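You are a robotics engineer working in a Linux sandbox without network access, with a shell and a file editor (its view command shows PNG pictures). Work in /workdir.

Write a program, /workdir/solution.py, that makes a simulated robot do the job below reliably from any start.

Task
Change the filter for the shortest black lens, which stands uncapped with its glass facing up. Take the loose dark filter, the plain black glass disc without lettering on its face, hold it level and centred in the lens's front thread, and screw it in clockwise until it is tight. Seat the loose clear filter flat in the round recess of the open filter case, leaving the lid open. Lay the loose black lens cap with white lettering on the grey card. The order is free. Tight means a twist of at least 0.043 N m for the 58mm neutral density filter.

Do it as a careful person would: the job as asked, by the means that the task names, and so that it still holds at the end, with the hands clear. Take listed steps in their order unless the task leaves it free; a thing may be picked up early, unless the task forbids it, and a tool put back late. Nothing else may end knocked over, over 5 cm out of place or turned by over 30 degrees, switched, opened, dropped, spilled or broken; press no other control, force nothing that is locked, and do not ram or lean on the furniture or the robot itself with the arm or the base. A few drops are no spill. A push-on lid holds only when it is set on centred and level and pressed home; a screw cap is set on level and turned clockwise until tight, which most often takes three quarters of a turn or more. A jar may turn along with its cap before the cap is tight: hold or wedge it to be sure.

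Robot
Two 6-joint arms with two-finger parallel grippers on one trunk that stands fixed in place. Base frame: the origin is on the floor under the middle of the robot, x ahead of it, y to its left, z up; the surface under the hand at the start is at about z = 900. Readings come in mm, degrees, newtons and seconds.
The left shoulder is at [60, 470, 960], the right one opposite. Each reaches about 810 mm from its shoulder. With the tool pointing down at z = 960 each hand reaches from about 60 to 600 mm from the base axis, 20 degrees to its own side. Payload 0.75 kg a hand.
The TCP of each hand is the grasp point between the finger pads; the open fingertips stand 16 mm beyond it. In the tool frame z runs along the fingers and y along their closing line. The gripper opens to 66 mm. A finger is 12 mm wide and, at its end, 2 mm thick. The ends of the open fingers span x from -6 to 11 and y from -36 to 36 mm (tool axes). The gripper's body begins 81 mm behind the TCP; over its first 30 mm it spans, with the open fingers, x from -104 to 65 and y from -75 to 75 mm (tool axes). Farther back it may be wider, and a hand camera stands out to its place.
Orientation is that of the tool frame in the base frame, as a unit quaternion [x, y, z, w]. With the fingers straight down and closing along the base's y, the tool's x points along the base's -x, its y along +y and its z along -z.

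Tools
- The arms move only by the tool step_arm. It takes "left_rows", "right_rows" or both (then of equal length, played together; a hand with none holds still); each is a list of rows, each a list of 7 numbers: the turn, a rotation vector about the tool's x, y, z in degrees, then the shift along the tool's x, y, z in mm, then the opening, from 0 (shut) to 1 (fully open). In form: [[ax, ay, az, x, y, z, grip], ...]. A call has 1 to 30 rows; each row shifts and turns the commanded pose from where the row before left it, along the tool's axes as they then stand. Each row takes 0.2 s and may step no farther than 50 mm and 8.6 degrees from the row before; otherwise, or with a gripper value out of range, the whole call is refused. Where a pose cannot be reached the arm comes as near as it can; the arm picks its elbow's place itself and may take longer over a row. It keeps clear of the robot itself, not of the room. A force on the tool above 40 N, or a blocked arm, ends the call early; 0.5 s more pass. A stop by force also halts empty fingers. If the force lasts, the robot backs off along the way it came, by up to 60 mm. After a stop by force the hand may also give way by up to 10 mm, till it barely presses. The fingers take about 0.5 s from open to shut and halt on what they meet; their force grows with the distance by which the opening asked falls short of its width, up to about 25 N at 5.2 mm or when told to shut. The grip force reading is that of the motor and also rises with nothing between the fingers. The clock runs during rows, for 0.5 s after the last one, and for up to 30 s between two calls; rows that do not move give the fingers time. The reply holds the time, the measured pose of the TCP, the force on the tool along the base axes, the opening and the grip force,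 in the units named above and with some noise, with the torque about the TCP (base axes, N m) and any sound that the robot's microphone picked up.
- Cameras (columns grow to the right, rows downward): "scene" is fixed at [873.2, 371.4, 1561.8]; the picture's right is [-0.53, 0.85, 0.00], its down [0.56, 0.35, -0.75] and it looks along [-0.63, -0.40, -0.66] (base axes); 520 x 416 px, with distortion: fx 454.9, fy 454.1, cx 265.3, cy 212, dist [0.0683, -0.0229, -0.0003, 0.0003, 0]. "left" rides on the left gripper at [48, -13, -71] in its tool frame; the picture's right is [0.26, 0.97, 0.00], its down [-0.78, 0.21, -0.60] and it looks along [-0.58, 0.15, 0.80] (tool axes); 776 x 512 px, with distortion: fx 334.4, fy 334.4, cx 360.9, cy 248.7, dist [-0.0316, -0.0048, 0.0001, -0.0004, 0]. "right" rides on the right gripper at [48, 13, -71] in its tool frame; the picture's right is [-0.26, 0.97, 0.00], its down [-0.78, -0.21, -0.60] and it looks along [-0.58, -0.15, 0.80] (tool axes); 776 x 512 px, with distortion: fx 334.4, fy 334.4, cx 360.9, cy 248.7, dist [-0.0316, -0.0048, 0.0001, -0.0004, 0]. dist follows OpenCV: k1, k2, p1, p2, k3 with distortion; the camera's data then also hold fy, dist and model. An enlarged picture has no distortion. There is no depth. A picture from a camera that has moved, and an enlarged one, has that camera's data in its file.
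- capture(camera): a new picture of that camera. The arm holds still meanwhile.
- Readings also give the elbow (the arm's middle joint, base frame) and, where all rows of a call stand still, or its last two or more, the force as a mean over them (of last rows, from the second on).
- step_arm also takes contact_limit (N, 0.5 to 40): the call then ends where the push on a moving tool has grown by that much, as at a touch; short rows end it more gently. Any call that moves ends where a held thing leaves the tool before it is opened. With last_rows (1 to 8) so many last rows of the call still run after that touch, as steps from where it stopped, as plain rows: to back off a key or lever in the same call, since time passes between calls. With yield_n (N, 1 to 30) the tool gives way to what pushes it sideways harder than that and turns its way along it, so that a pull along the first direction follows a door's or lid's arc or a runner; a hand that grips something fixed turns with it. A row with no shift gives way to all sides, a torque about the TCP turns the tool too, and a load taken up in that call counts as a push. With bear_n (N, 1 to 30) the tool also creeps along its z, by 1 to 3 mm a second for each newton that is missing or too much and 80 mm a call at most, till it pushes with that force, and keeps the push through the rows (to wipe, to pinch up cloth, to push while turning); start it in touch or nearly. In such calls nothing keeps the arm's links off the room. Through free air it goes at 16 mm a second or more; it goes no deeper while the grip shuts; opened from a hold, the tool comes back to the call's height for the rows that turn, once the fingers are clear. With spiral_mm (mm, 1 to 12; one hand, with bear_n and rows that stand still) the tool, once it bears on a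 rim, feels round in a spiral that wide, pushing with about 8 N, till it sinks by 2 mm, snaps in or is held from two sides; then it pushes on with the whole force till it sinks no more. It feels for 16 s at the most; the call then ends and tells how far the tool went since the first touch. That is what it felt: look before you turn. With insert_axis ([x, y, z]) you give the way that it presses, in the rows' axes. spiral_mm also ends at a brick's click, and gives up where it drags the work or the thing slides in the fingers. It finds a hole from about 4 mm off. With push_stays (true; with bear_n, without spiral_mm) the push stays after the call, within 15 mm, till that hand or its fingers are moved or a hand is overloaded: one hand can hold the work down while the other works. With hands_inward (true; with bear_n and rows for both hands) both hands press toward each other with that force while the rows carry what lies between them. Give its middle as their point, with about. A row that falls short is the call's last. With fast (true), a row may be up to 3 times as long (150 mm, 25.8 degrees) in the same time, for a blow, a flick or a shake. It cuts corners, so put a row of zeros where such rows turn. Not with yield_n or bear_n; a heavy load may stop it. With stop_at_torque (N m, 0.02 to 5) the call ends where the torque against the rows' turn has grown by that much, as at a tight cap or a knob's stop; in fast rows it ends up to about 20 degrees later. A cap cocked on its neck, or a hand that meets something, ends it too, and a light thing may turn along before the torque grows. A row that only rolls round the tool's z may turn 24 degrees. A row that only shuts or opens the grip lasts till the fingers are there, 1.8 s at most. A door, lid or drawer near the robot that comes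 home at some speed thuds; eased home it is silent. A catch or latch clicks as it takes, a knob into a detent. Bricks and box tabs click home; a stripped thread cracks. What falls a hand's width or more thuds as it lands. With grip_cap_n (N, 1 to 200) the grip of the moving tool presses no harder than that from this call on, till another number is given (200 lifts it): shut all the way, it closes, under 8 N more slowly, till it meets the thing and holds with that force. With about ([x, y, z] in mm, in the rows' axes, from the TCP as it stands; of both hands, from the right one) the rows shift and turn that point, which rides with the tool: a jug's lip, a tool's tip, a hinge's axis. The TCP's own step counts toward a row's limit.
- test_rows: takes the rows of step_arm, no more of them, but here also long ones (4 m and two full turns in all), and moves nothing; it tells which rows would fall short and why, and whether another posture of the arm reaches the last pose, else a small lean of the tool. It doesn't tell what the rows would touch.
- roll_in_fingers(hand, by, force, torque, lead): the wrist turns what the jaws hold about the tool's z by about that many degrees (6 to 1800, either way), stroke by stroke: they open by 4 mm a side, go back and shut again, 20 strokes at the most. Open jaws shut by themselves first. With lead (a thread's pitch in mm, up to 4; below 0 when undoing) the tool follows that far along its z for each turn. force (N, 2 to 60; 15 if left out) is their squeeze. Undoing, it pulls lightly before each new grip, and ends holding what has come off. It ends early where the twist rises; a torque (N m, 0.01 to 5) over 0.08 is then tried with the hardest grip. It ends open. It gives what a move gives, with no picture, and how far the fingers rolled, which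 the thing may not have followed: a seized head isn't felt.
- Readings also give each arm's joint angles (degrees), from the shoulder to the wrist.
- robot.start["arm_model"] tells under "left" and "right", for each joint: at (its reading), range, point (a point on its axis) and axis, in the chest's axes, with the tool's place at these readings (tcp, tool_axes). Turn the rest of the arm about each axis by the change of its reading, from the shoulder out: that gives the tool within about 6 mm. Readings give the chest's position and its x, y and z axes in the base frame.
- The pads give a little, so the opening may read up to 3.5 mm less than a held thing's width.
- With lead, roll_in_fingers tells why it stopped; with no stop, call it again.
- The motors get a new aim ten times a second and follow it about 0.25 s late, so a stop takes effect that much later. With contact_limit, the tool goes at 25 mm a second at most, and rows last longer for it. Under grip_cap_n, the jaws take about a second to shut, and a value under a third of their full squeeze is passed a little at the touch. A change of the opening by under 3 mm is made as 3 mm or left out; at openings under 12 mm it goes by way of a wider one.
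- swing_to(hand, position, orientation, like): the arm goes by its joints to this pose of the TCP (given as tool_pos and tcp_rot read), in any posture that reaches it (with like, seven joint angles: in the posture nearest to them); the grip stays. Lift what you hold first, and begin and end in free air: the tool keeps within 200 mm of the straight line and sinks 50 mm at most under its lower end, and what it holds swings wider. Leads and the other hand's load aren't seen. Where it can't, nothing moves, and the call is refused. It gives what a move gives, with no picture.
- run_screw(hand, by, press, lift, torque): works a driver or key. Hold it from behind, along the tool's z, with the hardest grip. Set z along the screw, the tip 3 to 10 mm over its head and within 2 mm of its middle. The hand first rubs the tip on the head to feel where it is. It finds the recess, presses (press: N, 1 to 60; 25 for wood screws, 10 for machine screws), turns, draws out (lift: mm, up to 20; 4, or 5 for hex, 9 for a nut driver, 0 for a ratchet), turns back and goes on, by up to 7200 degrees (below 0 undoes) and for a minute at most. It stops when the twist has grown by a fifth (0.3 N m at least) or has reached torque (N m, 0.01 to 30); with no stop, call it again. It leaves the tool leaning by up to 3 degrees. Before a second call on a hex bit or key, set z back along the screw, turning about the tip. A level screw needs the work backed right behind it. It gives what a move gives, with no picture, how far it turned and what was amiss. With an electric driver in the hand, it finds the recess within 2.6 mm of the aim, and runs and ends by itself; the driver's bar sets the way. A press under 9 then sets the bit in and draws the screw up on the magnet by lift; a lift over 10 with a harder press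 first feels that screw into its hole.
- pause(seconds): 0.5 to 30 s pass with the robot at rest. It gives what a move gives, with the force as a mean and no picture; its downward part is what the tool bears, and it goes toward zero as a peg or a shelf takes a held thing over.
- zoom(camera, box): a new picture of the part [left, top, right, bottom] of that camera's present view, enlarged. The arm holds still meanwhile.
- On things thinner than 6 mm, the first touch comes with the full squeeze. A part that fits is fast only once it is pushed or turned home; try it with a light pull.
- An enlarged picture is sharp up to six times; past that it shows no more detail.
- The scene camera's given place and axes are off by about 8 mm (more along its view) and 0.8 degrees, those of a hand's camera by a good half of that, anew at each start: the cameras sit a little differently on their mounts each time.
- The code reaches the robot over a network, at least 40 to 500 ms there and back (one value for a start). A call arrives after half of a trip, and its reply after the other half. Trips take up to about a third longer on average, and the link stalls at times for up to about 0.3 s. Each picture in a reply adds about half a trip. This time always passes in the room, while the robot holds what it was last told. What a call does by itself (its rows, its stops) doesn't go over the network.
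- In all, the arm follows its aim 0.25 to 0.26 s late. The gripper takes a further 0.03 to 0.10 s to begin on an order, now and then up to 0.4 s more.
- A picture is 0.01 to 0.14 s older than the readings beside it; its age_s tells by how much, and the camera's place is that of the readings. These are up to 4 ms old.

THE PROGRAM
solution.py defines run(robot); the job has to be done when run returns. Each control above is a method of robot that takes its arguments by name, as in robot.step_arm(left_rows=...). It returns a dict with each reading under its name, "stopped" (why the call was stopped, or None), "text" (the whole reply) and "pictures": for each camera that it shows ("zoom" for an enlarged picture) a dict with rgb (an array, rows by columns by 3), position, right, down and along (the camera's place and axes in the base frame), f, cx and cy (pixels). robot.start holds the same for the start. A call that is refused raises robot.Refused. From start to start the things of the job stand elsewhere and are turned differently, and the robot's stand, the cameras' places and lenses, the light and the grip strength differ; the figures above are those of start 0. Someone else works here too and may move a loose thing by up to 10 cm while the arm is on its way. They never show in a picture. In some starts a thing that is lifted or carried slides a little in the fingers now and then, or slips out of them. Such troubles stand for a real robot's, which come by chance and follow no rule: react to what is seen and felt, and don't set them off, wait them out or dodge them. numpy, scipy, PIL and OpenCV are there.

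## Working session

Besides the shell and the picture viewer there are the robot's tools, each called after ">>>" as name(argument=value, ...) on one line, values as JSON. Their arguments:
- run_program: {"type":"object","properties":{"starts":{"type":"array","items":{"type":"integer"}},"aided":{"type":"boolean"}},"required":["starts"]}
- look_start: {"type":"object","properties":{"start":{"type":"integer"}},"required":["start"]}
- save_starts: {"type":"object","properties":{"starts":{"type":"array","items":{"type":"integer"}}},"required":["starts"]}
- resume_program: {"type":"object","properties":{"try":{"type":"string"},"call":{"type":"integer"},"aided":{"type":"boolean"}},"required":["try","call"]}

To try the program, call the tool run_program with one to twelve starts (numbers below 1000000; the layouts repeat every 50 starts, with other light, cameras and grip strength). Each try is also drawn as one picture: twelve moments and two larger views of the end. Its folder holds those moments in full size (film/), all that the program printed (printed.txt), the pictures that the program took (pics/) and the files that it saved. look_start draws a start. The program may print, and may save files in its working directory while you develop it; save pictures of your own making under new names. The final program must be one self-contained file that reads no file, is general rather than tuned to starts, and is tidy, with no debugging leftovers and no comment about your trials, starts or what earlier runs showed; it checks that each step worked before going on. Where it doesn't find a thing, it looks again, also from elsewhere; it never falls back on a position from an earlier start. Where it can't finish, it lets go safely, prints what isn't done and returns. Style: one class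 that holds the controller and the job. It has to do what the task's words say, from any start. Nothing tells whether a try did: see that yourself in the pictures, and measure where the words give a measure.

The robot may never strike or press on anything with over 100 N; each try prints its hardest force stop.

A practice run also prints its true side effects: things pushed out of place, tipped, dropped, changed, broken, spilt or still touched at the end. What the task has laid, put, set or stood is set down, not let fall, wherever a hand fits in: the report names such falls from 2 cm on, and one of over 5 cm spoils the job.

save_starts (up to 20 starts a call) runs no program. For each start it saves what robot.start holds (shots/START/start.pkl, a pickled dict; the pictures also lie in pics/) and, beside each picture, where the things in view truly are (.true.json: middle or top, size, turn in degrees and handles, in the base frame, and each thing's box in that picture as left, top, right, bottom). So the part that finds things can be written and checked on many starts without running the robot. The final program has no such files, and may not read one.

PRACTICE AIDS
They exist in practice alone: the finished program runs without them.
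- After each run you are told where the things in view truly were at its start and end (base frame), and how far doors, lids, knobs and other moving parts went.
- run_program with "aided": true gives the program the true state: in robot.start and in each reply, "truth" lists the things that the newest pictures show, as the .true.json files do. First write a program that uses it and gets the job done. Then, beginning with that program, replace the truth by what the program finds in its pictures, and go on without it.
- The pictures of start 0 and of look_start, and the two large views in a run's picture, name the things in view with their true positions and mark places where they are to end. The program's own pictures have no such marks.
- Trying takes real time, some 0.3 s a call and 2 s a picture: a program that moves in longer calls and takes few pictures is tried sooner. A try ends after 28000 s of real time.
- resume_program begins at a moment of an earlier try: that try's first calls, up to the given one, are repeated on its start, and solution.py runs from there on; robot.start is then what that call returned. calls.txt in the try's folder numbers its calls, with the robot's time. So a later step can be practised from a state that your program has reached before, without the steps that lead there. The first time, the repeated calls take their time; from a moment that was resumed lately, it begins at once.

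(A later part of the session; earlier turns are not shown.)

>>> run_program(starts=[1107,2210,3322,4424,5527,6631,7736,8840,9944,10013,11129,12242], aided=false)

```text
start 1107: the program ran to its end; ended at 1192 s after 624 calls; force stops 0; side effects: filter uv58 on the floor; filter uv58 was dropped, not set down; picture: runs/043_start1107/film.png
truly, at the start (base frame, mm): standard prime lens middle [430.0, -170.0, 936.0], turned -90.0 degrees; 58mm UV filter middle [437.0, 18.0, 903.0], turned -26.0 degrees; 58mm UV filter case top [446.0, 128.0, 903.0], turned -73.0 degrees; standard prime front cap middle [326.0, -211.0, 904.0], turned -39.0 degrees; plastic grey card middle [563.0, -152.0, 901.0], turned -158.0 degrees; standard lens focus ring middle [430.0, -170.0, 949.0], turned to 0.0 degrees (shut 0.0, open 110.0); standard prime rear cap middle [430.0, -170.0, 907.0], turned -90.0 degrees; 58mm neutral density filter middle [500.0, -270.0, 903.0], turned -90.0 degrees; 58mm UV filter case middle [446.0, 128.0, 904.0], turned -73.0 degrees; 58mm neutral density filter case lid middle [700.0, -277.0, 922.0], turned to -0.0 degrees (shut 0.0, open 175.0); 58mm UV filter case lid middle [371.0, 105.0, 905.0], turned to 175.0 degrees (shut 0.0, open 175.0); 58mm neutral density filter case middle [702.0, -276.0, 913.0], turned -71.0 degrees
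truly, at the end (base frame, mm): standard prime lens middle [429.0, -170.0, 936.0], turned -107.0 degrees; 58mm UV filter middle [265.0, -85.0, 3.0], turned -119.0 degrees; 58mm UV filter case top [446.0, 128.0, 903.0], turned -73.0 degrees; standard prime front cap middle [562.0, -152.0, 906.0], turned -80.0 degrees; plastic grey card middle [563.0, -152.0, 901.0], turned -158.0 degrees; 58mm neutral density filter middle [429.0, -170.0, 965.0], turned -4.0 degrees; standard lens focus ring middle [429.0, -170.0, 949.0], turned to 0.0 degrees (shut 0.0, open 110.0); standard prime rear cap middle [429.0, -170.0, 907.0], turned -107.0 degrees; 58mm UV filter case lid middle [371.0, 105.0, 905.0], turned to 175.0 degrees (shut 0.0, open 175.0)
truly, parts that move: standard lens focus ring turns from 0 (shut) to 110 (open) degrees: 0 at the start, 0 to 0 on the way, 0 at the end; 58mm neutral density filter case lid turns from 0 (shut) to 175 (open) degrees: -0 at the start, -0 to -0 on the way, -0 at the end; 58mm UV filter case lid turns from 0 (shut) to 175 (open) degrees: 175 at the start, 175 to 175 on the way, 175 at the end; 58mm polarizing filter case lid turns from 0 (shut) to 175 (open) degrees: -0 at the start, -0 to -0 on the way, -0 at the end; 58mm polarizer ring turns from 0 (shut) to 360 (open) degrees: 0 at the start, 0 to 0 on the way, 0 at the end; 77mm polarizing filter case lid turns from 0 (shut) to 175 (open) degrees: -0 at the start, -0 to -0 on the way, -0 at the end; 77mm polarizer ring turns from 0 (shut) to 360 (open) degrees: -0 at the start, -0 to -0 on the way, -0 at the end; 77mm UV filter case lid turns from 0 (shut) to 175 (open) degrees: -0 at the start, -0 to -0 on the way, -0 at the end
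Trying to seat the clear filter in the case: the clear has slipped out
Trying to seat the clear filter in the case: the clear is no longer where it was
Trying to seat the clear filter in the case: the clear isn't to be found
Trying to seat the clear filter in the case: the clear isn't to be found
Trying to seat the clear filter in the case: the clear isn't to be found
Trying to seat the clear filter in the case: the clear isn't to be found
Trying to seat the clear filter in the case: the clear isn't to be found
Trying to seat the clear filter in the case: the clear isn't to be found
Not done: seat the clear filter in the case

start 2210: the program ran to its end; ended at 652 s after 406 calls; force stops 0; side effects: none; picture: runs/043_start2210/film.png
truly, at the start (base frame, mm): standard prime lens middle [430.0, -120.0, 936.0], turned -90.0 degrees; 58mm UV filter middle [435.0, 77.0, 903.0], turned 48.0 degrees; 58mm UV filter case top [474.0, 298.0, 903.0], turned -61.0 degrees; standard prime front cap middle [325.0, -225.0, 904.0], turned -91.0 degrees; plastic grey card middle [575.0, 98.0, 901.0], turned 118.0 degrees; standard lens focus ring middle [430.0, -120.0, 949.0], turned to 0.0 degrees (shut 0.0, open 110.0); standard prime rear cap middle [430.0, -120.0, 907.0], turned -90.0 degrees; 58mm UV filter case lid middle [405.0, 260.0, 905.0], turned to 175.0 degrees (shut 0.0, open 175.0); 58mm neutral density filter middle [500.0, -220.0, 903.0], turned -90.0 degrees; 58mm UV filter case middle [474.0, 298.0, 904.0], turned -61.0 degrees
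truly, at the end (base frame, mm): standard prime lens middle [424.0, -127.0, 936.0], turned -122.0 degrees; 58mm UV filter middle [473.0, 299.0, 907.0], turned 86.0 degrees; 58mm UV filter case top [473.0, 299.0, 903.0], turned -61.0 degrees; standard prime front cap middle [573.0, 98.0, 906.0], turned -58.0 degrees; plastic grey card middle [575.0, 98.0, 901.0], turned 118.0 degrees; 58mm UV filter case lid middle [404.0, 260.0, 905.0], turned to 175.0 degrees (shut 0.0, open 175.0); 58mm UV filter case middle [473.0, 299.0, 904.0], turned -61.0 degrees; standard prime focus switch middle [408.0, -162.0, 931.0], slid to 0.0 (shut 0.0, open 4.0); 58mm neutral density filter middle [424.0, -127.0, 965.0], turned -1.0 degrees; standard lens focus ring middle [424.0, -127.0, 949.0], turned to 0.0 degrees (shut 0.0, open 110.0); standard prime rear cap middle [424.0, -127.0, 907.0], turned -122.0 degrees
truly, parts that move: standard lens focus ring turns from 0 (shut) to 110 (open) degrees: 0 at the start, 0 to 0 on the way, 0 at the end; 58mm UV filter case lid turns from 0 (shut) to 175 (open) degrees: 175 at the start, 175 to 175 on the way, 175 at the end; 58mm polarizing filter case lid turns from 0 (shut) to 175 (open) degrees: -0 at the start, -0 to -0 on the way, -0 at the end; 58mm polarizer ring turns from 0 (shut) to 360 (open) degrees: 0 at the start, 0 to 0 on the way, 0 at the end; 58mm neutral density filter case lid turns from 0 (shut) to 175 (open) degrees: -0 at the start, -0 to -0 on the way, -0 at the end; 77mm polarizing filter case lid turns from 0 (shut) to 175 (open) degrees: -0 at the start, -0 to -0 on the way, -0 at the end; 77mm polarizer ring turns from 0 (shut) to 360 (open) degrees: -0 at the start, -0 to -0 on the way, -0 at the end; 77mm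 UV filter case lid turns from 0 (shut) to 175 (open) degrees: -0 at the start, -0 to -0 on the way, -0 at the end

start 3322: the program ran to its end; ended at 650 s after 342 calls; force stops 0; side effects: none; picture: runs/043_start3322/film.png
truly, at the start (base frame, mm): standard prime lens middle [380.0, -20.0, 936.0], turned -90.0 degrees; 58mm UV filter middle [397.0, 191.0, 903.0], turned -55.0 degrees; 58mm UV filter case top [543.0, 233.0, 903.0], turned -175.0 degrees; standard prime front cap middle [363.0, -140.0, 904.0], turned -152.0 degrees; plastic grey card middle [534.0, 40.0, 901.0], turned -72.0 degrees; standard lens focus ring middle [380.0, -20.0, 949.0], turned to 0.0 degrees (shut 0.0, open 110.0); standard prime rear cap middle [380.0, -20.0, 907.0], turned -90.0 degrees; 58mm neutral density filter middle [450.0, -120.0, 903.0], turned -90.0 degrees; 58mm UV filter case middle [543.0, 233.0, 904.0], turned -175.0 degrees; 58mm UV filter case lid middle [537.0, 312.0, 905.0], turned to 175.0 degrees (shut 0.0, open 175.0); 58mm neutral density filter case lid middle [650.0, -127.0, 922.0], turned to -0.0 degrees (shut 0.0, open 175.0); 58mm neutral density filter case middle [652.0, -126.0, 913.0], turned -71.0 degrees
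truly, at the end (base frame, mm): standard prime lens middle [364.0, -47.0, 936.0], turned -129.0 degrees; 58mm UV filter middle [543.0, 233.0, 907.0], turned 48.0 degrees; 58mm UV filter case top [543.0, 233.0, 903.0], turned -175.0 degrees; standard prime front cap middle [532.0, 41.0, 906.0], turned -171.0 degrees; plastic grey card middle [534.0, 40.0, 901.0], turned -72.0 degrees; 58mm UV filter case lid middle [537.0, 312.0, 905.0], turned to 175.0 degrees (shut 0.0, open 175.0); 58mm UV filter case middle [543.0, 233.0, 904.0], turned -175.0 degrees
truly, parts that move: standard lens focus ring turns from 0 (shut) to 110 (open) degrees: 0 at the start, 0 to 0 on the way, 0 at the end; 58mm UV filter case lid turns from 0 (shut) to 175 (open) degrees: 175 at the start, 175 to 175 on the way, 175 at the end; 58mm neutral density filter case lid turns from 0 (shut) to 175 (open) degrees: -0 at the start, -0 to -0 on the way, -0 at the end; 58mm polarizing filter case lid turns from 0 (shut) to 175 (open) degrees: -0 at the start, -0 to -0 on the way, -0 at the end; 58mm polarizer ring turns from 0 (shut) to 360 (open) degrees: 0 at the start, 0 to 0 on the way, 0 at the end; 82mm UV filter case lid turns from 0 (shut) to 175 (open) degrees: -0 at the start, -0 to -0 on the way, -0 at the end; 77mm polarizing filter case lid turns from 0 (shut) to 175 (open) degrees: -0 at the start, -0 to -0 on the way, -0 at the end; 77mm polarizer ring turns from 0 (shut) to 360 (open) degrees: -0 at the start, -0 to -0 on the way, -0 at the end

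start 4424: the program ran to its end; ended at 583 s after 360 calls; force stops 0; side effects: none; picture: runs/043_start4424/film.png
truly, at the start (base frame, mm): standard prime lens middle [380.0, -20.0, 936.0], turned -90.0 degrees; 58mm UV filter middle [372.0, 189.0, 903.0], turned -149.0 degrees; 58mm UV filter case top [433.0, 385.0, 903.0], turned -48.0 degrees; standard prime front cap middle [399.0, -208.0, 904.0], turned 62.0 degrees; plastic grey card middle [563.0, 109.0, 901.0], turned -30.0 degrees; standard lens focus ring middle [380.0, -20.0, 949.0], turned to 0.0 degrees (shut 0.0, open 110.0); standard prime rear cap middle [380.0, -20.0, 907.0], turned -90.0 degrees; 58mm neutral density filter middle [450.0, -120.0, 903.0], turned -90.0 degrees; 58mm UV filter case lid middle [374.0, 333.0, 905.0], turned to 175.0 degrees (shut 0.0, open 175.0); 58mm UV filter case middle [433.0, 385.0, 904.0], turned -48.0 degrees; 58mm neutral density filter case lid middle [650.0, -127.0, 922.0], turned to -0.0 degrees (shut 0.0, open 175.0); 58mm neutral density filter case middle [652.0, -126.0, 913.0], turned -71.0 degrees
truly, at the end (base frame, mm): standard prime lens middle [357.0, -47.0, 936.0], turned -120.0 degrees; 58mm UV filter middle [433.0, 385.0, 907.0], turned -105.0 degrees; 58mm UV filter case top [433.0, 385.0, 903.0], turned -48.0 degrees; standard prime front cap middle [563.0, 108.0, 906.0], turned 58.0 degrees; plastic grey card middle [563.0, 109.0, 901.0], turned -30.0 degrees; 58mm UV filter case lid middle [374.0, 333.0, 905.0], turned to 175.0 degrees (shut 0.0, open 175.0); 58mm UV filter case middle [433.0, 385.0, 904.0], turned -48.0 degrees
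truly, parts that move: standard lens focus ring turns from 0 (shut) to 110 (open) degrees: 0 at the start, 0 to 0 on the way, 0 at the end; 58mm UV filter case lid turns from 0 (shut) to 175 (open) degrees: 175 at the start, 175 to 175 on the way, 175 at the end; 58mm neutral density filter case lid turns from 0 (shut) to 175 (open) degrees: -0 at the start, -0 to -0 on the way, -0 at the end; 58mm polarizing filter case lid turns from 0 (shut) to 175 (open) degrees: -0 at the start, -0 to -0 on the way, -0 at the end; 58mm polarizer ring turns from 0 (shut) to 360 (open) degrees: 0 at the start, 0 to 0 on the way, 0 at the end; 77mm polarizing filter case lid turns from 0 (shut) to 175 (open) degrees: -0 at the start, -0 to -0 on the way, -0 at the end; 77mm polarizer ring turns from 0 (shut) to 360 (open) degrees: -0 at the start, -0 to -0 on the way, -0 at the end; standard prime focus switch slides from 0 (shut) to 4 (open) mm: 0 at the start, 0 to 0 on the way, 0 at the end

start 5527: the program ran to its end; ended at 475 s after 289 calls; force stops 0; side effects: none; picture: runs/043_start5527/film.png
truly, at the start (base frame, mm): standard prime lens middle [380.0, -20.0, 936.0], turned -90.0 degrees; 58mm UV filter middle [395.0, 182.0, 903.0], turned 69.0 degrees; 58mm UV filter case top [452.0, 383.0, 903.0], turned 50.0 degrees; standard prime front cap middle [302.0, -126.0, 904.0], turned -16.0 degrees; plastic grey card middle [616.0, 138.0, 901.0], turned 178.0 degrees; standard lens focus ring middle [380.0, -20.0, 949.0], turned to 0.0 degrees (shut 0.0, open 110.0); standard prime rear cap middle [380.0, -20.0, 907.0], turned -90.0 degrees; 58mm neutral density filter middle [450.0, -120.0, 903.0], turned -90.0 degrees; 58mm UV filter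 case middle [452.0, 383.0, 904.0], turned 50.0 degrees; 58mm UV filter case lid middle [512.0, 332.0, 905.0], turned to 175.0 degrees (shut 0.0, open 175.0); 58mm neutral density filter case lid middle [650.0, -127.0, 922.0], turned to -0.0 degrees (shut 0.0, open 175.0); 58mm neutral density filter case middle [652.0, -126.0, 913.0], turned -71.0 degrees
truly, at the end (base frame, mm): standard prime lens middle [361.0, -46.0, 936.0], turned -108.0 degrees; 58mm UV filter middle [452.0, 383.0, 907.0], turned 113.0 degrees; 58mm UV filter case top [452.0, 383.0, 903.0], turned 50.0 degrees; standard prime front cap middle [614.0, 138.0, 906.0], turned -8.0 degrees; plastic grey card middle [616.0, 138.0, 901.0], turned 178.0 degrees; 58mm UV filter case middle [452.0, 383.0, 904.0], turned 50.0 degrees; 58mm UV filter case lid middle [512.0, 332.0, 905.0], turned to 175.0 degrees (shut 0.0, open 175.0)
truly, parts that move: standard lens focus ring turns from 0 (shut) to 110 (open) degrees: 0 at the start, 0 to 0 on the way, 0 at the end; 58mm UV filter case lid turns from 0 (shut) to 175 (open) degrees: 175 at the start, 175 to 175 on the way, 175 at the end; 58mm neutral density filter case lid turns from 0 (shut) to 175 (open) degrees: -0 at the start, -0 to -0 on the way, -0 at the end; 58mm polarizing filter case lid turns from 0 (shut) to 175 (open) degrees: -0 at the start, -0 to -0 on the way, -0 at the end; 58mm polarizer ring turns from 0 (shut) to 360 (open) degrees: 0 at the start, 0 to 0 on the way, 0 at the end; 82mm UV filter case lid turns from 0 (shut) to 175 (open) degrees: -0 at the start, -0 to -0 on the way, -0 at the end; 77mm polarizing filter case lid turns from 0 (shut) to 175 (open) degrees: -0 at the start, -0 to -0 on the way, -0 at the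 end; 77mm polarizer ring turns from 0 (shut) to 360 (open) degrees: -0 at the start, -0 to -0 on the way, -0 at the end

start 6631: the program ran to its end; ended at 700 s after 418 calls; force stops 0; side effects: none; picture: runs/043_start6631/film.png
truly, at the start (base frame, mm): standard prime lens middle [380.0, -220.0, 936.0], turned -90.0 degrees; 58mm UV filter middle [372.0, 7.0, 903.0], turned -8.0 degrees; 58mm UV filter case top [579.0, 128.0, 903.0], turned -116.0 degrees; standard prime front cap middle [378.0, -321.0, 904.0], turned 172.0 degrees; plastic grey card middle [594.0, -107.0, 901.0], turned 120.0 degrees; standard prime focus switch middle [385.0, -258.0, 931.0], slid to 0.0 (shut 0.0, open 4.0); standard lens focus ring middle [380.0, -220.0, 949.0], turned to 0.0 degrees (shut 0.0, open 110.0); 58mm neutral density filter middle [450.0, -320.0, 903.0], turned -90.0 degrees; standard prime rear cap middle [380.0, -220.0, 907.0], turned -90.0 degrees; 58mm neutral density filter case lid middle [650.0, -327.0, 922.0], turned to -0.0 degrees (shut 0.0, open 175.0); 58mm neutral density filter case middle [652.0, -327.0, 913.0], turned -71.0 degrees; 58mm UV filter case lid middle [508.0, 163.0, 905.0], turned to 175.0 degrees (shut 0.0, open 175.0); 77mm polarizing filter case lid middle [711.0, -305.0, 923.0], turned to -0.0 degrees (shut 0.0, open 175.0); 77mm polarizer ring middle [711.0, -305.0, 920.0], turned to -0.0 degrees (shut 0.0, open 360.0); 77mm polarizing filter middle [712.0, -305.0, 916.0], turned -56.0 degrees; 77mm polarizing filter case middle [713.0, -305.0, 914.0], turned -71.0 degrees
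truly, at the end (base frame, mm): standard prime lens middle [379.0, -222.0, 936.0], turned -99.0 degrees; 58mm UV filter middle [578.0, 127.0, 907.0], turned -12.0 degrees; 58mm UV filter case top [578.0, 127.0, 903.0], turned -112.0 degrees; standard prime front cap middle [591.0, -108.0, 906.0], turned 166.0 degrees; plastic grey card middle [594.0, -107.0, 901.0], turned 120.0 degrees; 58mm neutral density filter middle [379.0, -222.0, 965.0], turned -45.0 degrees; standard lens focus ring middle [379.0, -222.0, 949.0], turned to 0.0 degrees (shut 0.0, open 110.0); standard prime rear cap middle [379.0, -222.0, 907.0], turned -99.0 degrees
truly, parts that move: standard prime focus switch slides from 0 (shut) to 4 (open) mm: 0 at the start, 0 to 0 on the way, 0 at the end; standard lens focus ring turns from 0 (shut) to 110 (open) degrees: 0 at the start, 0 to 0 on the way, 0 at the end; 58mm neutral density filter case lid turns from 0 (shut) to 175 (open) degrees: -0 at the start, -0 to -0 on the way, -0 at the end; 58mm UV filter case lid turns from 0 (shut) to 175 (open) degrees: 175 at the start, 164.9 to 175 on the way, 175 at the end; 77mm polarizing filter case lid turns from 0 (shut) to 175 (open) degrees: -0 at the start, -0 to -0 on the way, -0 at the end; 77mm polarizer ring turns from 0 (shut) to 360 (open) degrees: -0 at the start, -0 to -0 on the way, -0 at the end; 58mm polarizing filter case lid turns from 0 (shut) to 175 (open) degrees: -0 at the start, -0 to -0 on the way, -0 at the end; 58mm polarizer ring turns from 0 (shut) to 360 (open) degrees: 0 at the start, 0 to 0 on the way, 0 at the end
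Trying to lay the cap on the card: a thing isn't where it was expected
Trying to seat the clear filter in the case: the clear has slipped out
Trying to screw in the dark filter: the dark has slipped out
Trying to screw in the dark filter: the dark is no longer where it was

start 7736: the program ran to its end; ended at 664 s after 389 calls; force stops 0; side effects: none; picture: runs/043_start7736/film.png
truly, at the start (base frame, mm): standard prime lens middle [380.0, -20.0, 936.0], turned -90.0 degrees; 58mm UV filter middle [373.0, 201.0, 903.0], turned -32.0 degrees; 58mm UV filter case top [496.0, 343.0, 903.0], turned -43.0 degrees; standard prime front cap middle [379.0, -252.0, 904.0], turned 68.0 degrees; plastic grey card middle [600.0, 127.0, 901.0], turned 65.0 degrees; standard lens focus ring middle [380.0, -20.0, 949.0], turned to 0.0 degrees (shut 0.0, open 110.0); standard prime rear cap middle [380.0, -20.0, 907.0], turned -90.0 degrees; 58mm UV filter case lid middle [443.0, 285.0, 905.0], turned to 175.0 degrees (shut 0.0, open 175.0); 58mm neutral density filter middle [450.0, -120.0, 903.0], turned -90.0 degrees; 58mm UV filter case middle [496.0, 343.0, 904.0], turned -43.0 degrees; 58mm neutral density filter case lid middle [650.0, -127.0, 922.0], turned to -0.0 degrees (shut 0.0, open 175.0); 58mm neutral density filter case middle [652.0, -126.0, 913.0], turned -71.0 degrees
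truly, at the end (base frame, mm): standard prime lens middle [361.0, -47.0, 936.0], turned -95.0 degrees; 58mm UV filter middle [496.0, 340.0, 907.0], turned 7.0 degrees; 58mm UV filter case top [496.0, 339.0, 903.0], turned -43.0 degrees; standard prime front cap middle [599.0, 127.0, 906.0], turned 66.0 degrees; plastic grey card middle [600.0, 127.0, 901.0], turned 65.0 degrees; 58mm UV filter case lid middle [442.0, 282.0, 905.0], turned to 175.0 degrees (shut 0.0, open 175.0); 58mm UV filter case middle [496.0, 340.0, 904.0], turned -43.0 degrees
truly, parts that move: standard lens focus ring turns from 0 (shut) to 110 (open) degrees: 0 at the start, 0 to 0 on the way, 0 at the end; 58mm UV filter case lid turns from 0 (shut) to 175 (open) degrees: 175 at the start, 175 to 175 on the way, 175 at the end; 58mm neutral density filter case lid turns from 0 (shut) to 175 (open) degrees: -0 at the start, -0 to -0 on the way, -0 at the end; 58mm polarizing filter case lid turns from 0 (shut) to 175 (open) degrees: -0 at the start, -0 to -0 on the way, -0 at the end; 58mm polarizer ring turns from 0 (shut) to 360 (open) degrees: 0 at the start, 0 to 0 on the way, 0 at the end; 82mm UV filter case lid turns from 0 (shut) to 175 (open) degrees: -0 at the start, -0 to -0 on the way, -0 at the end; 77mm polarizing filter case lid turns from 0 (shut) to 175 (open) degrees: -0 at the start, -0 to -0 on the way, -0 at the end; 77mm polarizer ring turns from 0 (shut) to 360 (open) degrees: -0 at the start, -0 to -0 on the way, -0 at the end
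Trying to lay the cap on the card: the cap has slipped out
Trying to lay the cap on the card: a thing isn't where it was expected
Trying to lay the cap on the card: the cap has slipped out
Trying to lay the cap on the card: the cap has slipped out

start 8840: the program ran to its end; ended at 696 s after 387 calls; force stops 0; side effects: filter uv58 was dropped, not set down; picture: runs/043_start8840/film.png
truly, at the start (base frame, mm): standard prime lens middle [380.0, -120.0, 936.0], turned -90.0 degrees; 58mm UV filter middle [405.0, 72.0, 903.0], turned 101.0 degrees; 58mm UV filter case top [486.0, 345.0, 903.0], turned 77.0 degrees; standard prime front cap middle [282.0, -199.0, 904.0], turned 159.0 degrees; plastic grey card middle [565.0, 48.0, 901.0], turned 14.0 degrees; standard lens focus ring middle [380.0, -120.0, 949.0], turned to 0.0 degrees (shut 0.0, open 110.0); standard prime rear cap middle [380.0, -120.0, 907.0], turned -90.0 degrees; 58mm neutral density filter middle [450.0, -220.0, 903.0], turned -90.0 degrees; 58mm UV filter case middle [486.0, 345.0, 904.0], turned 77.0 degrees; 58mm UV filter case lid middle [563.0, 327.0, 905.0], turned to 175.0 degrees (shut 0.0, open 175.0); 58mm neutral density filter case lid middle [650.0, -227.0, 922.0], turned to -0.0 degrees (shut 0.0, open 175.0); 58mm neutral density filter case middle [652.0, -227.0, 913.0], turned -71.0 degrees
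truly, at the end (base frame, mm): standard prime lens middle [379.0, -122.0, 936.0], turned -96.0 degrees; 58mm UV filter middle [486.0, 345.0, 907.0], turned 173.0 degrees; 58mm UV filter case top [485.0, 345.0, 903.0], turned 77.0 degrees; standard prime front cap middle [565.0, 48.0, 906.0], turned -152.0 degrees; plastic grey card middle [566.0, 47.0, 901.0], turned 14.0 degrees; 58mm UV filter case middle [485.0, 345.0, 904.0], turned 77.0 degrees; standard prime focus switch middle [379.0, -160.0, 931.0], slid to 0.0 (shut 0.0, open 4.0); 58mm neutral density filter middle [379.0, -122.0, 965.0], turned 20.0 degrees; standard lens focus ring middle [379.0, -122.0, 949.0], turned to 0.0 degrees (shut 0.0, open 110.0); 58mm UV filter case lid middle [562.0, 327.0, 905.0], turned to 175.0 degrees (shut 0.0, open 175.0); standard prime rear cap middle [379.0, -122.0, 907.0], turned -96.0 degrees
truly, parts that move: standard lens focus ring turns from 0 (shut) to 110 (open) degrees: 0 at the start, 0 to 0 on the way, 0 at the end; 58mm UV filter case lid turns from 0 (shut) to 175 (open) degrees: 175 at the start, 175 to 175 on the way, 175 at the end; 58mm neutral density filter case lid turns from 0 (shut) to 175 (open) degrees: -0 at the start, -0 to -0 on the way, -0 at the end; 58mm polarizing filter case lid turns from 0 (shut) to 175 (open) degrees: -0 at the start, -0 to -0 on the way, -0 at the end; 58mm polarizer ring turns from 0 (shut) to 360 (open) degrees: 0 at the start, 0 to 0 on the way, 0 at the end; 82mm UV filter case lid turns from 0 (shut) to 175 (open) degrees: -0 at the start, -0 to -0 on the way, -0 at the end; 77mm polarizing filter case lid turns from 0 (shut) to 175 (open) degrees: -0 at the start, -0 to -0 on the way, -0 at the end; 77mm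 polarizer ring turns from 0 (shut) to 360 (open) degrees: -0 at the start, -0 to -0 on the way, -0 at the end
Trying to lay the cap on the card: a thing isn't where it was expected
Trying to seat the clear filter in the case: the clear has slipped out
Trying to seat the clear filter in the case: the clear has slipped out
Trying to seat the clear filter in the case: the clear is no longer where it was

start 9944: the program ran to its end; ended at 720 s after 385 calls; force stops 0; side effects: none; picture: runs/043_start9944/film.png
truly, at the start (base frame, mm): standard prime lens middle [380.0, 80.0, 936.0], turned -90.0 degrees; 58mm UV filter middle [372.0, 279.0, 903.0], turned -84.0 degrees; 58mm UV filter case top [381.0, 446.0, 903.0], turned -39.0 degrees; standard prime front cap middle [289.0, -141.0, 904.0], turned 45.0 degrees; plastic grey card middle [613.0, 160.0, 901.0], turned 13.0 degrees; 58mm UV filter case lid middle [331.0, 385.0, 905.0], turned to 175.0 degrees (shut 0.0, open 175.0); standard lens focus ring middle [380.0, 80.0, 949.0], turned to 0.0 degrees (shut 0.0, open 110.0); 58mm UV filter case middle [381.0, 446.0, 904.0], turned -39.0 degrees; standard prime rear cap middle [380.0, 80.0, 907.0], turned -90.0 degrees; 58mm neutral density filter middle [450.0, -20.0, 903.0], turned -90.0 degrees
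truly, at the end (base frame, mm): standard prime lens middle [378.0, 81.0, 936.0], turned -102.0 degrees; 58mm UV filter middle [382.0, 444.0, 907.0], turned -39.0 degrees; 58mm UV filter case top [381.0, 443.0, 903.0], turned -39.0 degrees; standard prime front cap middle [612.0, 159.0, 906.0], turned 85.0 degrees; plastic grey card middle [613.0, 160.0, 901.0], turned 13.0 degrees; 58mm UV filter case lid middle [332.0, 382.0, 905.0], turned to 175.0 degrees (shut 0.0, open 175.0); 58mm UV filter case middle [382.0, 443.0, 904.0], turned -39.0 degrees; 58mm neutral density filter middle [378.0, 81.0, 965.0], turned -15.0 degrees; standard lens focus ring middle [378.0, 81.0, 949.0], turned to 0.0 degrees (shut 0.0, open 110.0)
truly, parts that move: 58mm UV filter case lid turns from 0 (shut) to 175 (open) degrees: 175 at the start, 175 to 175 on the way, 175 at the end; standard lens focus ring turns from 0 (shut) to 110 (open) degrees: 0 at the start, 0 to 0 on the way, 0 at the end; 58mm neutral density filter case lid turns from 0 (shut) to 175 (open) degrees: -0 at the start, -0 to -0 on the way, -0 at the end; 77mm polarizing filter case lid turns from 0 (shut) to 175 (open) degrees: -0 at the start, -0 to -0 on the way, -0 at the end; 77mm polarizer ring turns from 0 (shut) to 360 (open) degrees: -0 at the start, -0 to -0 on the way, -0 at the end; 58mm polarizing filter case lid turns from 0 (shut) to 175 (open) degrees: -0 at the start, -0 to -0 on the way, -0 at the end; 58mm polarizer ring turns from 0 (shut) to 360 (open) degrees: 0 at the start, 0 to 0 on the way, 0 at the end; 77mm UV filter case lid turns from 0 (shut) to 175 (open) degrees: -0 at the start, -0 to -0 on the way, -0 at the end
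Trying to seat the clear filter in the case: a thing isn't where it was expected

start 10013: the program ran to its end; ended at 606 s after 371 calls; force stops 0; side effects: none; picture: runs/043_start10013/film.png
truly, at the start (base frame, mm): standard prime lens middle [380.0, -20.0, 936.0], turned -90.0 degrees; 58mm UV filter middle [388.0, 173.0, 903.0], turned 67.0 degrees; 58mm UV filter case top [381.0, 304.0, 903.0], turned -108.0 degrees; standard prime front cap middle [386.0, -198.0, 904.0], turned -55.0 degrees; plastic grey card middle [576.0, 122.0, 901.0], turned 109.0 degrees; standard lens focus ring middle [380.0, -20.0, 949.0], turned to 0.0 degrees (shut 0.0, open 110.0); standard prime rear cap middle [380.0, -20.0, 907.0], turned -90.0 degrees; 58mm UV filter case middle [381.0, 304.0, 904.0], turned -108.0 degrees; 58mm UV filter case lid middle [306.0, 328.0, 905.0], turned to 175.0 degrees (shut 0.0, open 175.0); 58mm neutral density filter middle [450.0, -120.0, 903.0], turned -90.0 degrees; 58mm neutral density filter case lid middle [650.0, -127.0, 922.0], turned to -0.0 degrees (shut 0.0, open 175.0); 58mm neutral density filter case middle [652.0, -127.0, 913.0], turned -71.0 degrees
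truly, at the end (base frame, mm): standard prime lens middle [363.0, -44.0, 936.0], turned -121.0 degrees; 58mm UV filter middle [381.0, 304.0, 907.0], turned 67.0 degrees; 58mm UV filter case top [381.0, 304.0, 903.0], turned -108.0 degrees; standard prime front cap middle [575.0, 121.0, 906.0], turned -43.0 degrees; plastic grey card middle [576.0, 122.0, 901.0], turned 109.0 degrees; 58mm UV filter case lid middle [306.0, 328.0, 905.0], turned to 175.0 degrees (shut 0.0, open 175.0); 58mm UV filter case middle [381.0, 304.0, 904.0], turned -108.0 degrees
truly, parts that move: standard lens focus ring turns from 0 (shut) to 110 (open) degrees: 0 at the start, 0 to 0 on the way, 0 at the end; 58mm UV filter case lid turns from 0 (shut) to 175 (open) degrees: 175 at the start, 175 to 175 on the way, 175 at the end; 58mm neutral density filter case lid turns from 0 (shut) to 175 (open) degrees: -0 at the start, -0 to -0 on the way, -0 at the end; 58mm polarizing filter case lid turns from 0 (shut) to 175 (open) degrees: -0 at the start, -0 to -0 on the way, -0 at the end; 58mm polarizer ring turns from 0 (shut) to 360 (open) degrees: 0 at the start, 0 to 0 on the way, 0 at the end; 82mm UV filter case lid turns from 0 (shut) to 175 (open) degrees: -0 at the start, -0 to -0 on the way, -0 at the end; 77mm polarizing filter case lid turns from 0 (shut) to 175 (open) degrees: -0 at the start, -0 to -0 on the way, -0 at the end; 77mm polarizer ring turns from 0 (shut) to 360 (open) degrees: -0 at the start, -0 to -0 on the way, -0 at the end
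Trying to screw in the dark filter: the dark has tipped in the fingers

start 11129: the program ran to its end; ended at 579 s after 337 calls; force stops 0; side effects: none; picture: runs/043_start11129/film.png
truly, at the start (base frame, mm): standard prime lens middle [380.0, -120.0, 936.0], turned -90.0 degrees; 58mm UV filter middle [385.0, 56.0, 903.0], turned -125.0 degrees; 58mm UV filter case top [468.0, 271.0, 903.0], turned -31.0 degrees; standard prime front cap middle [423.0, -287.0, 904.0], turned 166.0 degrees; plastic grey card middle [515.0, 77.0, 901.0], turned -51.0 degrees; standard lens focus ring middle [380.0, -120.0, 949.0], turned to 0.0 degrees (shut 0.0, open 110.0); standard prime rear cap middle [380.0, -120.0, 907.0], turned -90.0 degrees; 58mm UV filter case lid middle [428.0, 203.0, 905.0], turned to 175.0 degrees (shut 0.0, open 175.0); 58mm neutral density filter middle [450.0, -220.0, 903.0], turned -90.0 degrees; 58mm UV filter case middle [468.0, 271.0, 904.0], turned -31.0 degrees; 58mm neutral density filter case lid middle [650.0, -227.0, 922.0], turned to -0.0 degrees (shut 0.0, open 175.0)
truly, at the end (base frame, mm): standard prime lens middle [378.0, -122.0, 936.0], turned -97.0 degrees; 58mm UV filter middle [468.0, 271.0, 907.0], turned -54.0 degrees; 58mm UV filter case top [468.0, 271.0, 903.0], turned -31.0 degrees; standard prime front cap middle [514.0, 78.0, 906.0], turned -160.0 degrees; plastic grey card middle [515.0, 77.0, 901.0], turned -51.0 degrees; 58mm UV filter case middle [468.0, 271.0, 904.0], turned -31.0 degrees; 58mm UV filter case lid middle [428.0, 203.0, 905.0], turned to 175.0 degrees (shut 0.0, open 175.0); standard prime focus switch middle [378.0, -160.0, 931.0], slid to 0.0 (shut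 0.0, open 4.0); 58mm neutral density filter middle [378.0, -122.0, 965.0], turned 22.0 degrees; standard lens focus ring middle [378.0, -122.0, 949.0], turned to 0.0 degrees (shut 0.0, open 110.0); standard prime rear cap middle [378.0, -122.0, 907.0], turned -97.0 degrees
truly, parts that move: standard lens focus ring turns from 0 (shut) to 110 (open) degrees: 0 at the start, 0 to 0 on the way, 0 at the end; 58mm UV filter case lid turns from 0 (shut) to 175 (open) degrees: 175 at the start, 175 to 175 on the way, 175 at the end; 58mm neutral density filter case lid turns from 0 (shut) to 175 (open) degrees: -0 at the start, -0 to -0 on the way, -0 at the end; 58mm polarizing filter case lid turns from 0 (shut) to 175 (open) degrees: -0 at the start, -0 to -0 on the way, -0 at the end; 58mm polarizer ring turns from 0 (shut) to 360 (open) degrees: 0 at the start, 0 to 0 on the way, 0 at the end; 82mm UV filter case lid turns from 0 (shut) to 175 (open) degrees: -0 at the start, -0 to -0 on the way, -0 at the end; 77mm polarizing filter case lid turns from 0 (shut) to 175 (open) degrees: -0 at the start, -0 to -0 on the way, -0 at the end; 77mm polarizer ring turns from 0 (shut) to 360 (open) degrees: -0 at the start, -0 to -0 on the way, -0 at the end
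Trying to lay the cap on the card: a thing isn't where it was expected

start 12242: the program ran to its end; ended at 579 s after 339 calls; force stops 0; side effects: none; picture: runs/043_start12242/film.png
truly, at the start (base frame, mm): standard prime lens middle [430.0, -170.0, 936.0], turned -90.0 degrees; 58mm UV filter middle [431.0, 18.0, 903.0], turned -65.0 degrees; 58mm UV filter case top [540.0, 270.0, 903.0], turned -72.0 degrees; standard prime front cap middle [335.0, -272.0, 904.0], turned -137.0 degrees; plastic grey card middle [566.0, -95.0, 901.0], turned 91.0 degrees; standard lens focus ring middle [430.0, -170.0, 949.0], turned to 0.0 degrees (shut 0.0, open 110.0); standard prime rear cap middle [430.0, -170.0, 907.0], turned -90.0 degrees; 58mm neutral density filter middle [500.0, -270.0, 903.0], turned -90.0 degrees; 58mm UV filter case lid middle [465.0, 246.0, 905.0], turned to 175.0 degrees (shut 0.0, open 175.0); 58mm UV filter case middle [540.0, 270.0, 904.0], turned -72.0 degrees; 58mm neutral density filter case lid middle [700.0, -277.0, 922.0], turned to -0.0 degrees (shut 0.0, open 175.0); 58mm neutral density filter case middle [702.0, -276.0, 913.0], turned -71.0 degrees
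truly, at the end (base frame, mm): standard prime lens middle [428.0, -171.0, 936.0], turned -95.0 degrees; 58mm UV filter middle [540.0, 270.0, 907.0], turned -37.0 degrees; 58mm UV filter case top [540.0, 270.0, 903.0], turned -72.0 degrees; standard prime front cap middle [564.0, -95.0, 906.0], turned -137.0 degrees; plastic grey card middle [566.0, -95.0, 901.0], turned 91.0 degrees; 58mm UV filter case lid middle [465.0, 246.0, 905.0], turned to 175.0 degrees (shut 0.0, open 175.0); 58mm neutral density filter middle [428.0, -171.0, 965.0], turned 13.0 degrees; standard lens focus ring middle [428.0, -171.0, 949.0], turned to 0.0 degrees (shut 0.0, open 110.0); standard prime rear cap middle [428.0, -171.0, 907.0], turned -95.0 degrees; 58mm UV filter case middle [540.0, 270.0, 904.0], turned -72.0 degrees
truly, parts that move: standard lens focus ring turns from 0 (shut) to 110 (open) degrees: 0 at the start, 0 to 0 on the way, 0 at the end; 58mm UV filter case lid turns from 0 (shut) to 175 (open) degrees: 175 at the start, 175 to 175 on the way, 175 at the end; 58mm neutral density filter case lid turns from 0 (shut) to 175 (open) degrees: -0 at the start, -0 to -0 on the way, -0 at the end; 58mm polarizing filter case lid turns from 0 (shut) to 175 (open) degrees: -0 at the start, -0 to -0 on the way, -0 at the end; 58mm polarizer ring turns from 0 (shut) to 360 (open) degrees: 0 at the start, 0 to 0 on the way, 0 at the end; 82mm UV filter case lid turns from 0 (shut) to 175 (open) degrees: -0 at the start, -0 to -0 on the way, -0 at the end; 77mm polarizing filter case lid turns from 0 (shut) to 175 (open) degrees: -0 at the start, -0 to -0 on the way, -0 at the end; 77mm polarizer ring turns from 0 (shut) to 360 (open) degrees: -0 at the start, -0 to -0 on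 the way, -0 at the end
```

```bash
cd /workdir; ls runs/043_start1107 runs/043_start1107/pics | head -30; head -c 1500 runs/043_start1107/calls.txt; cat runs/043_start1107/printed.txt
```

```text
runs/043_start1107:
calls.txt
film
film.png
pics
printed.txt
solution.py

runs/043_start1107/pics:
000_left.json
000_left.png
000_right.json
000_right.png
000_scene.json
000_scene.png
009_left.json
009_left.png
013_left.json
013_left.png
017_left.json
017_left.png
020_zoom.json
020_zoom.png
021_left.json
021_left.png
026_left.json
026_left.png
027_zoom.json
027_zoom.png
033_left.json
1 1.6 s swing_to
2 5.5 s step_arm
3 6.4 s swing_to
4 7.3 s swing_to
5 12.6 s step_arm
6 13.5 s swing_to
7 13.7 s capture
8 17.6 s step_arm
9 18.5 s swing_to
10 18.7 s capture
11 23.0 s step_arm
12 23.9 s swing_to
13 24.1 s capture
14 27.5 s step_arm
15 28.4 s swing_to
16 28.6 s zoom
17 29.0 s capture
18 35.0 s step_arm
19 35.9 s swing_to
20 36.0 s capture
21 36.6 s zoom
22 43.4 s step_arm
23 47.5 s step_arm
24 48.4 s swing_to
25 48.6 s capture
26 49.9 s pause
27 50.0 s capture
28 51.3 s pause
29 51.5 s capture
30 52.8 s pause
31 53.3 s zoom
32 54.6 s pause
33 54.8 s zoom
34 56.0 s pause
35 56.2 s zoom
36 57.5 s pause
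37 63.2 s step_arm
38 64.1 s swing_to
39 64.3 s capture
40 66.9 s step_arm
41 67.8 s swing_to
42 68.0 s capture
43 68.5 s zoom
44 71.4 s step_arm
45 72.3 s swing_to
46 72.4 s capture
47 73.0 s zoom
48 79.7 s step_arm
49 80.6 s swing_to
50 80.8 s capture
51 81.2 s zoom
52 85.4 s step_arm
53 86.3 s swing_to
54 86.5 s capture
55 92.5 s step_arm
56 93.4 s swing_to
57 93.5 s capture
58 94.0 s zoom
59 100.9 s step_arm
60 105.2 s step_arm
61 106.5 s step_arm
62 107.4 s swing_to
63 107.6 s capture
64 108.0 s zoom
65 115.1 s step_arm
66 116.8 s step_arm
67 117.7 s swing_to
68 117.9 s capture
69 123.2 s step_arm
70 124.1 s swing_to
71 129.0 s step_arm
72 129.9 s swing_to
73 130.1 s capture
74 135.0 s step_arm
75 135.9 s swing_to
76 136.2 s zoom
77 136.5 s capture
78 136.9 s zoom
79 142.7 s step_arm
80 143.6 s swing_to
81 143.8 s capture
82 144.5 s zoom
83 151.3 s step_arm
Trying to seat the clear filter in the case: the clear has slipped out
Trying to seat the clear filter in the case: the clear is no longer where it was
Trying to seat the clear filter in the case: the clear isn't to be found
Trying to seat the clear filter in the case: the clear isn't to be found
Trying to seat the clear filter in the case: the clear isn't to be found
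Trying to seat the clear filter in the case: the clear isn't to be found
Trying to seat the clear filter in the case: the clear isn't to be found
Trying to seat the clear filter in the case: the clear isn't to be found
Not done: seat the clear filter in the case
```

View /workdir/runs/043_start1107/film.png

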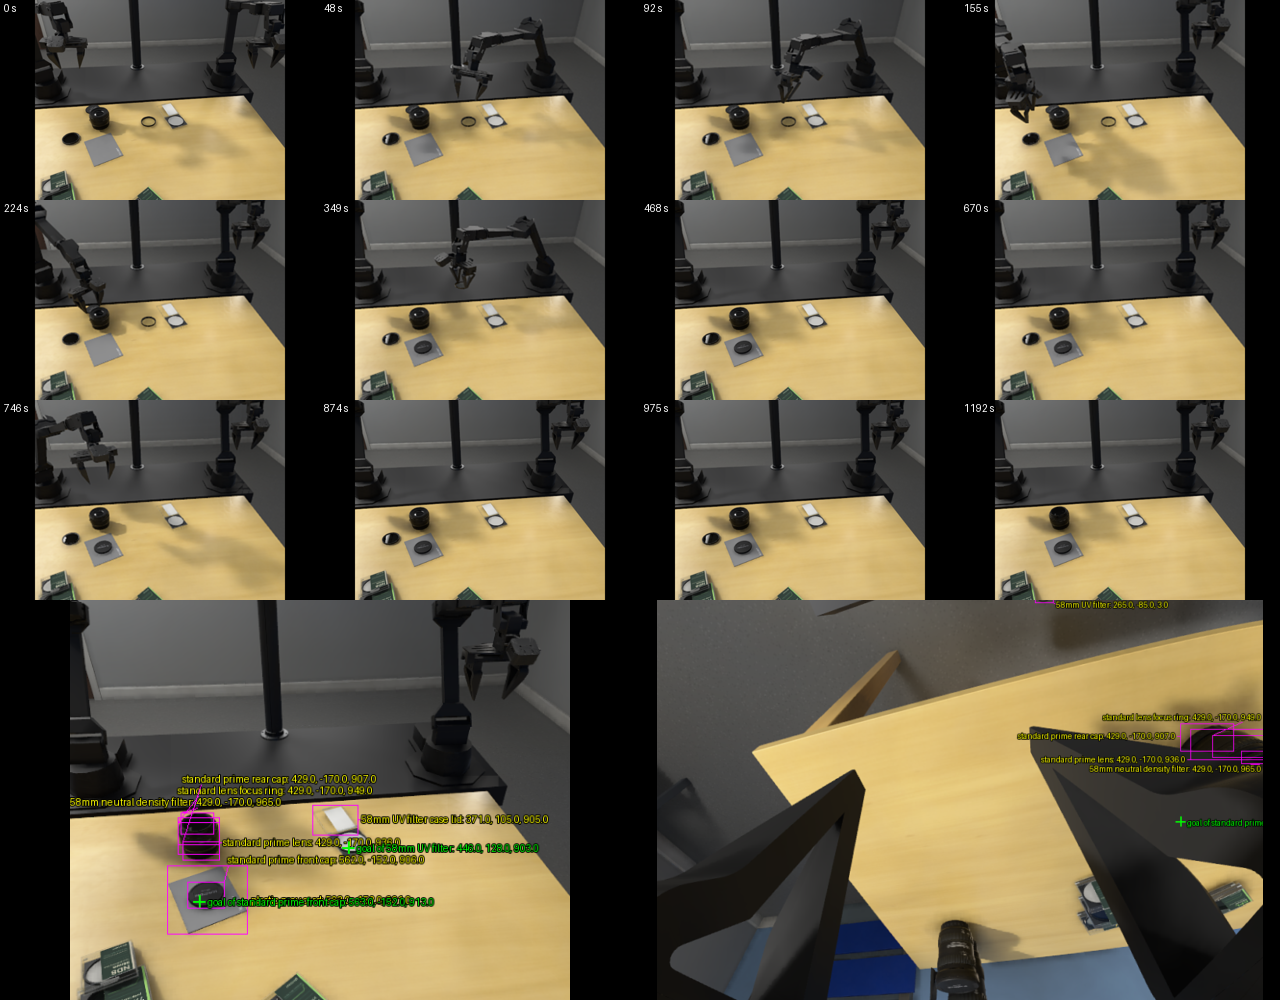

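```bash
cd /workdir && awk '$2>270 && $2<375' runs/043_start1107/calls.txt | tr '\n' ';'; echo; ls runs/043_start1107/pics/*.png | sed 's/.*\///' | tr '\n' ' ' | cut -c1-1500; echo; cat dev/pk.py; cat dev/mkres.py | head -40
```

```text
153 273.7 s step_arm;154 274.7 s swing_to;155 274.9 s capture;156 278.0 s step_arm;157 278.9 s swing_to;158 279.1 s capture;159 281.3 s step_arm;160 282.2 s swing_to;161 284.9 s step_arm;162 285.8 s swing_to;163 286.7 s swing_to;164 286.9 s zoom;165 289.5 s step_arm;166 290.4 s swing_to;167 291.3 s swing_to;168 292.2 s swing_to;169 293.1 s swing_to;170 294.0 s swing_to;171 294.9 s swing_to;172 295.8 s swing_to;173 296.7 s swing_to;174 297.6 s swing_to;175 299.9 s step_arm;176 301.6 s step_arm;177 302.5 s swing_to;178 302.7 s zoom;179 305.5 s step_arm;180 306.4 s swing_to;181 309.2 s step_arm;182 310.1 s swing_to;183 313.0 s step_arm;184 313.9 s swing_to;185 316.0 s step_arm;186 316.9 s swing_to;187 318.6 s step_arm;188 321.7 s step_arm;189 322.6 s swing_to;190 324.7 s step_arm;191 325.6 s swing_to;192 325.8 s capture;193 327.7 s step_arm;194 328.6 s swing_to;195 331.3 s step_arm;196 332.2 s swing_to;197 332.4 s zoom;198 335.0 s step_arm;199 335.9 s swing_to;200 336.9 s swing_to;201 337.8 s swing_to;202 338.7 s swing_to;203 339.6 s swing_to;204 340.5 s swing_to;205 341.4 s swing_to;206 343.7 s step_arm;207 345.3 s step_arm;208 346.2 s swing_to;209 346.4 s zoom;210 349.3 s step_arm;211 350.2 s swing_to;212 352.5 s step_arm;213 353.4 s swing_to;214 355.3 s step_arm;215 356.8 s step_arm;216 357.7 s swing_to;217 357.9 s capture;218 360.6 s step_arm;219 361.5 s swing_to;220 361.7 s capture;221 366.7 s step_arm;222 367.6 s swing_to;223 367.8 s capture;224 372.6 s step_arm;225 373.5 s swing_to;226 373.7 s capture;
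000_left.png 000_right.png 000_scene.png 009_left.png 013_left.png 017_left.png 020_zoom.png 021_left.png 026_left.png 027_zoom.png 033_left.png 035_left.png 037_left.png 039_zoom.png 042_zoom.png 044_zoom.png 049_left.png 052_left.png 053_zoom.png 057_left.png 058_zoom.png 062_left.png 063_zoom.png 067_left.png 071_left.png 072_zoom.png 079_left.png 080_zoom.png 085_left.png 092_right.png 095_zoom.png 096_right.png 097_zoom.png 101_right.png 102_zoom.png 108_right.png 109_zoom.png 113_right.png 114_zoom.png 117_right.png 118_zoom.png 122_right.png 123_zoom.png 126_right.png 127_zoom.png 131_right.png 132_zoom.png 135_right.png 136_zoom.png 140_right.png 143_right.png 147_right.png 152_zoom.png 159_zoom.png 177_right.png 180_right.png 186_left.png 189_left.png 196_zoom.png 211_zoom.png 226_left.png 232_zoom.png 244_zoom.png 253_left.png 256_left.png 259_left.png 263_left.png 266_zoom.png 269_zoom.png 273_left.png 276_left.png 279_left.png 282_left.png 287_left.png 292_right.png 296_right.png 299_right.png 302_right.png 307_right.png 310_scene.png 313_left.png 316_zoom.png 319_zoom.png 323_left.png 326_left.png 329_left.png 332_left.png 337_left.png 342_right.png 345_right.png 348_right.png 352_right.png 356_right.png 359_scene.png 362_left.png 365_zoom.png 368_zoom.png 371_left.png 375_left.png 378_left.png 381_left.png 385_left.png 391_right.png 394_right.png 397_right.png 400_right.png 404_right.png 408_scene.png 411_left.png 414_zoom.png 417_zoom.png 420_left.png 423_left.

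import pickle,sys,cv2,numpy as np
# pk.py cols scale run:start:call ...
cols,sc=int(sys.argv[1]),float(sys.argv[2]); T=[]; C={}
for a in sys.argv[3:]:
    r,s,i=a.split(':'); d='/workdir/runs/%s_start%s/log.pkl'%(r,s)
    L=C.setdefault(d,None) or pickle.load(open(d,'rb')); C[d]=L
    i=int(i)
    while not L[i][2].get("pictures"): i-=1
    im=list(L[int(i)][2]['pictures'].values())[0]['rgb'][...,::-1]
    im=(255*(im/255.)**0.7).astype(np.uint8); im=cv2.resize(im,(int(776*sc),int(512*sc)),interpolation=cv2.INTER_AREA); cv2.putText(im,a,(4,14),0,.5,(0,0,255),1); T.append(im)
T+=[0*T[0]]*(-len(T)%cols); cv2.imwrite('/workdir/v/m.png',np.vstack([np.hstack(T[i:i+cols]) for i in range(0,len(T),cols)]))
import pickle,sys,zlib,base64,numpy as np
L=pickle.load(open(sys.argv[1]+'/log.pkl','rb')); i=int(sys.argv[2]); x=L[i+1][3]
st={k:v for k,v in L[0][2].items() if k not in('truth','text')}
st['pictures']={c:dict(p,rgb=0*p['rgb']) for c,p in st['pictures'].items()}
blob=base64.b64encode(zlib.compress(pickle.dumps(dict(start=st,errors=x['errors'],trim=x['trim'],aim=x['aim'])))).decode()
open('/workdir/dev/res.py','w').write('''

def resumed(robot):
    import pickle,zlib,base64
    S=pickle.loads(zlib.decompress(base64.b64decode("%s")))
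    spy=Spy(robot); spy.start=S['start']; spy.log=[('start',None,S['start'],None)]; j=FilterChange(spy); spy.job=j
    for a in j.arms: a.errors=S['errors'][a.name]; a.calibrated=True; a.trim=S['trim'][a.name]; a.aim=S['aim'][a.name]; a.parked=True
    j.note(robot.start); return j,spy
'''%blob)
```

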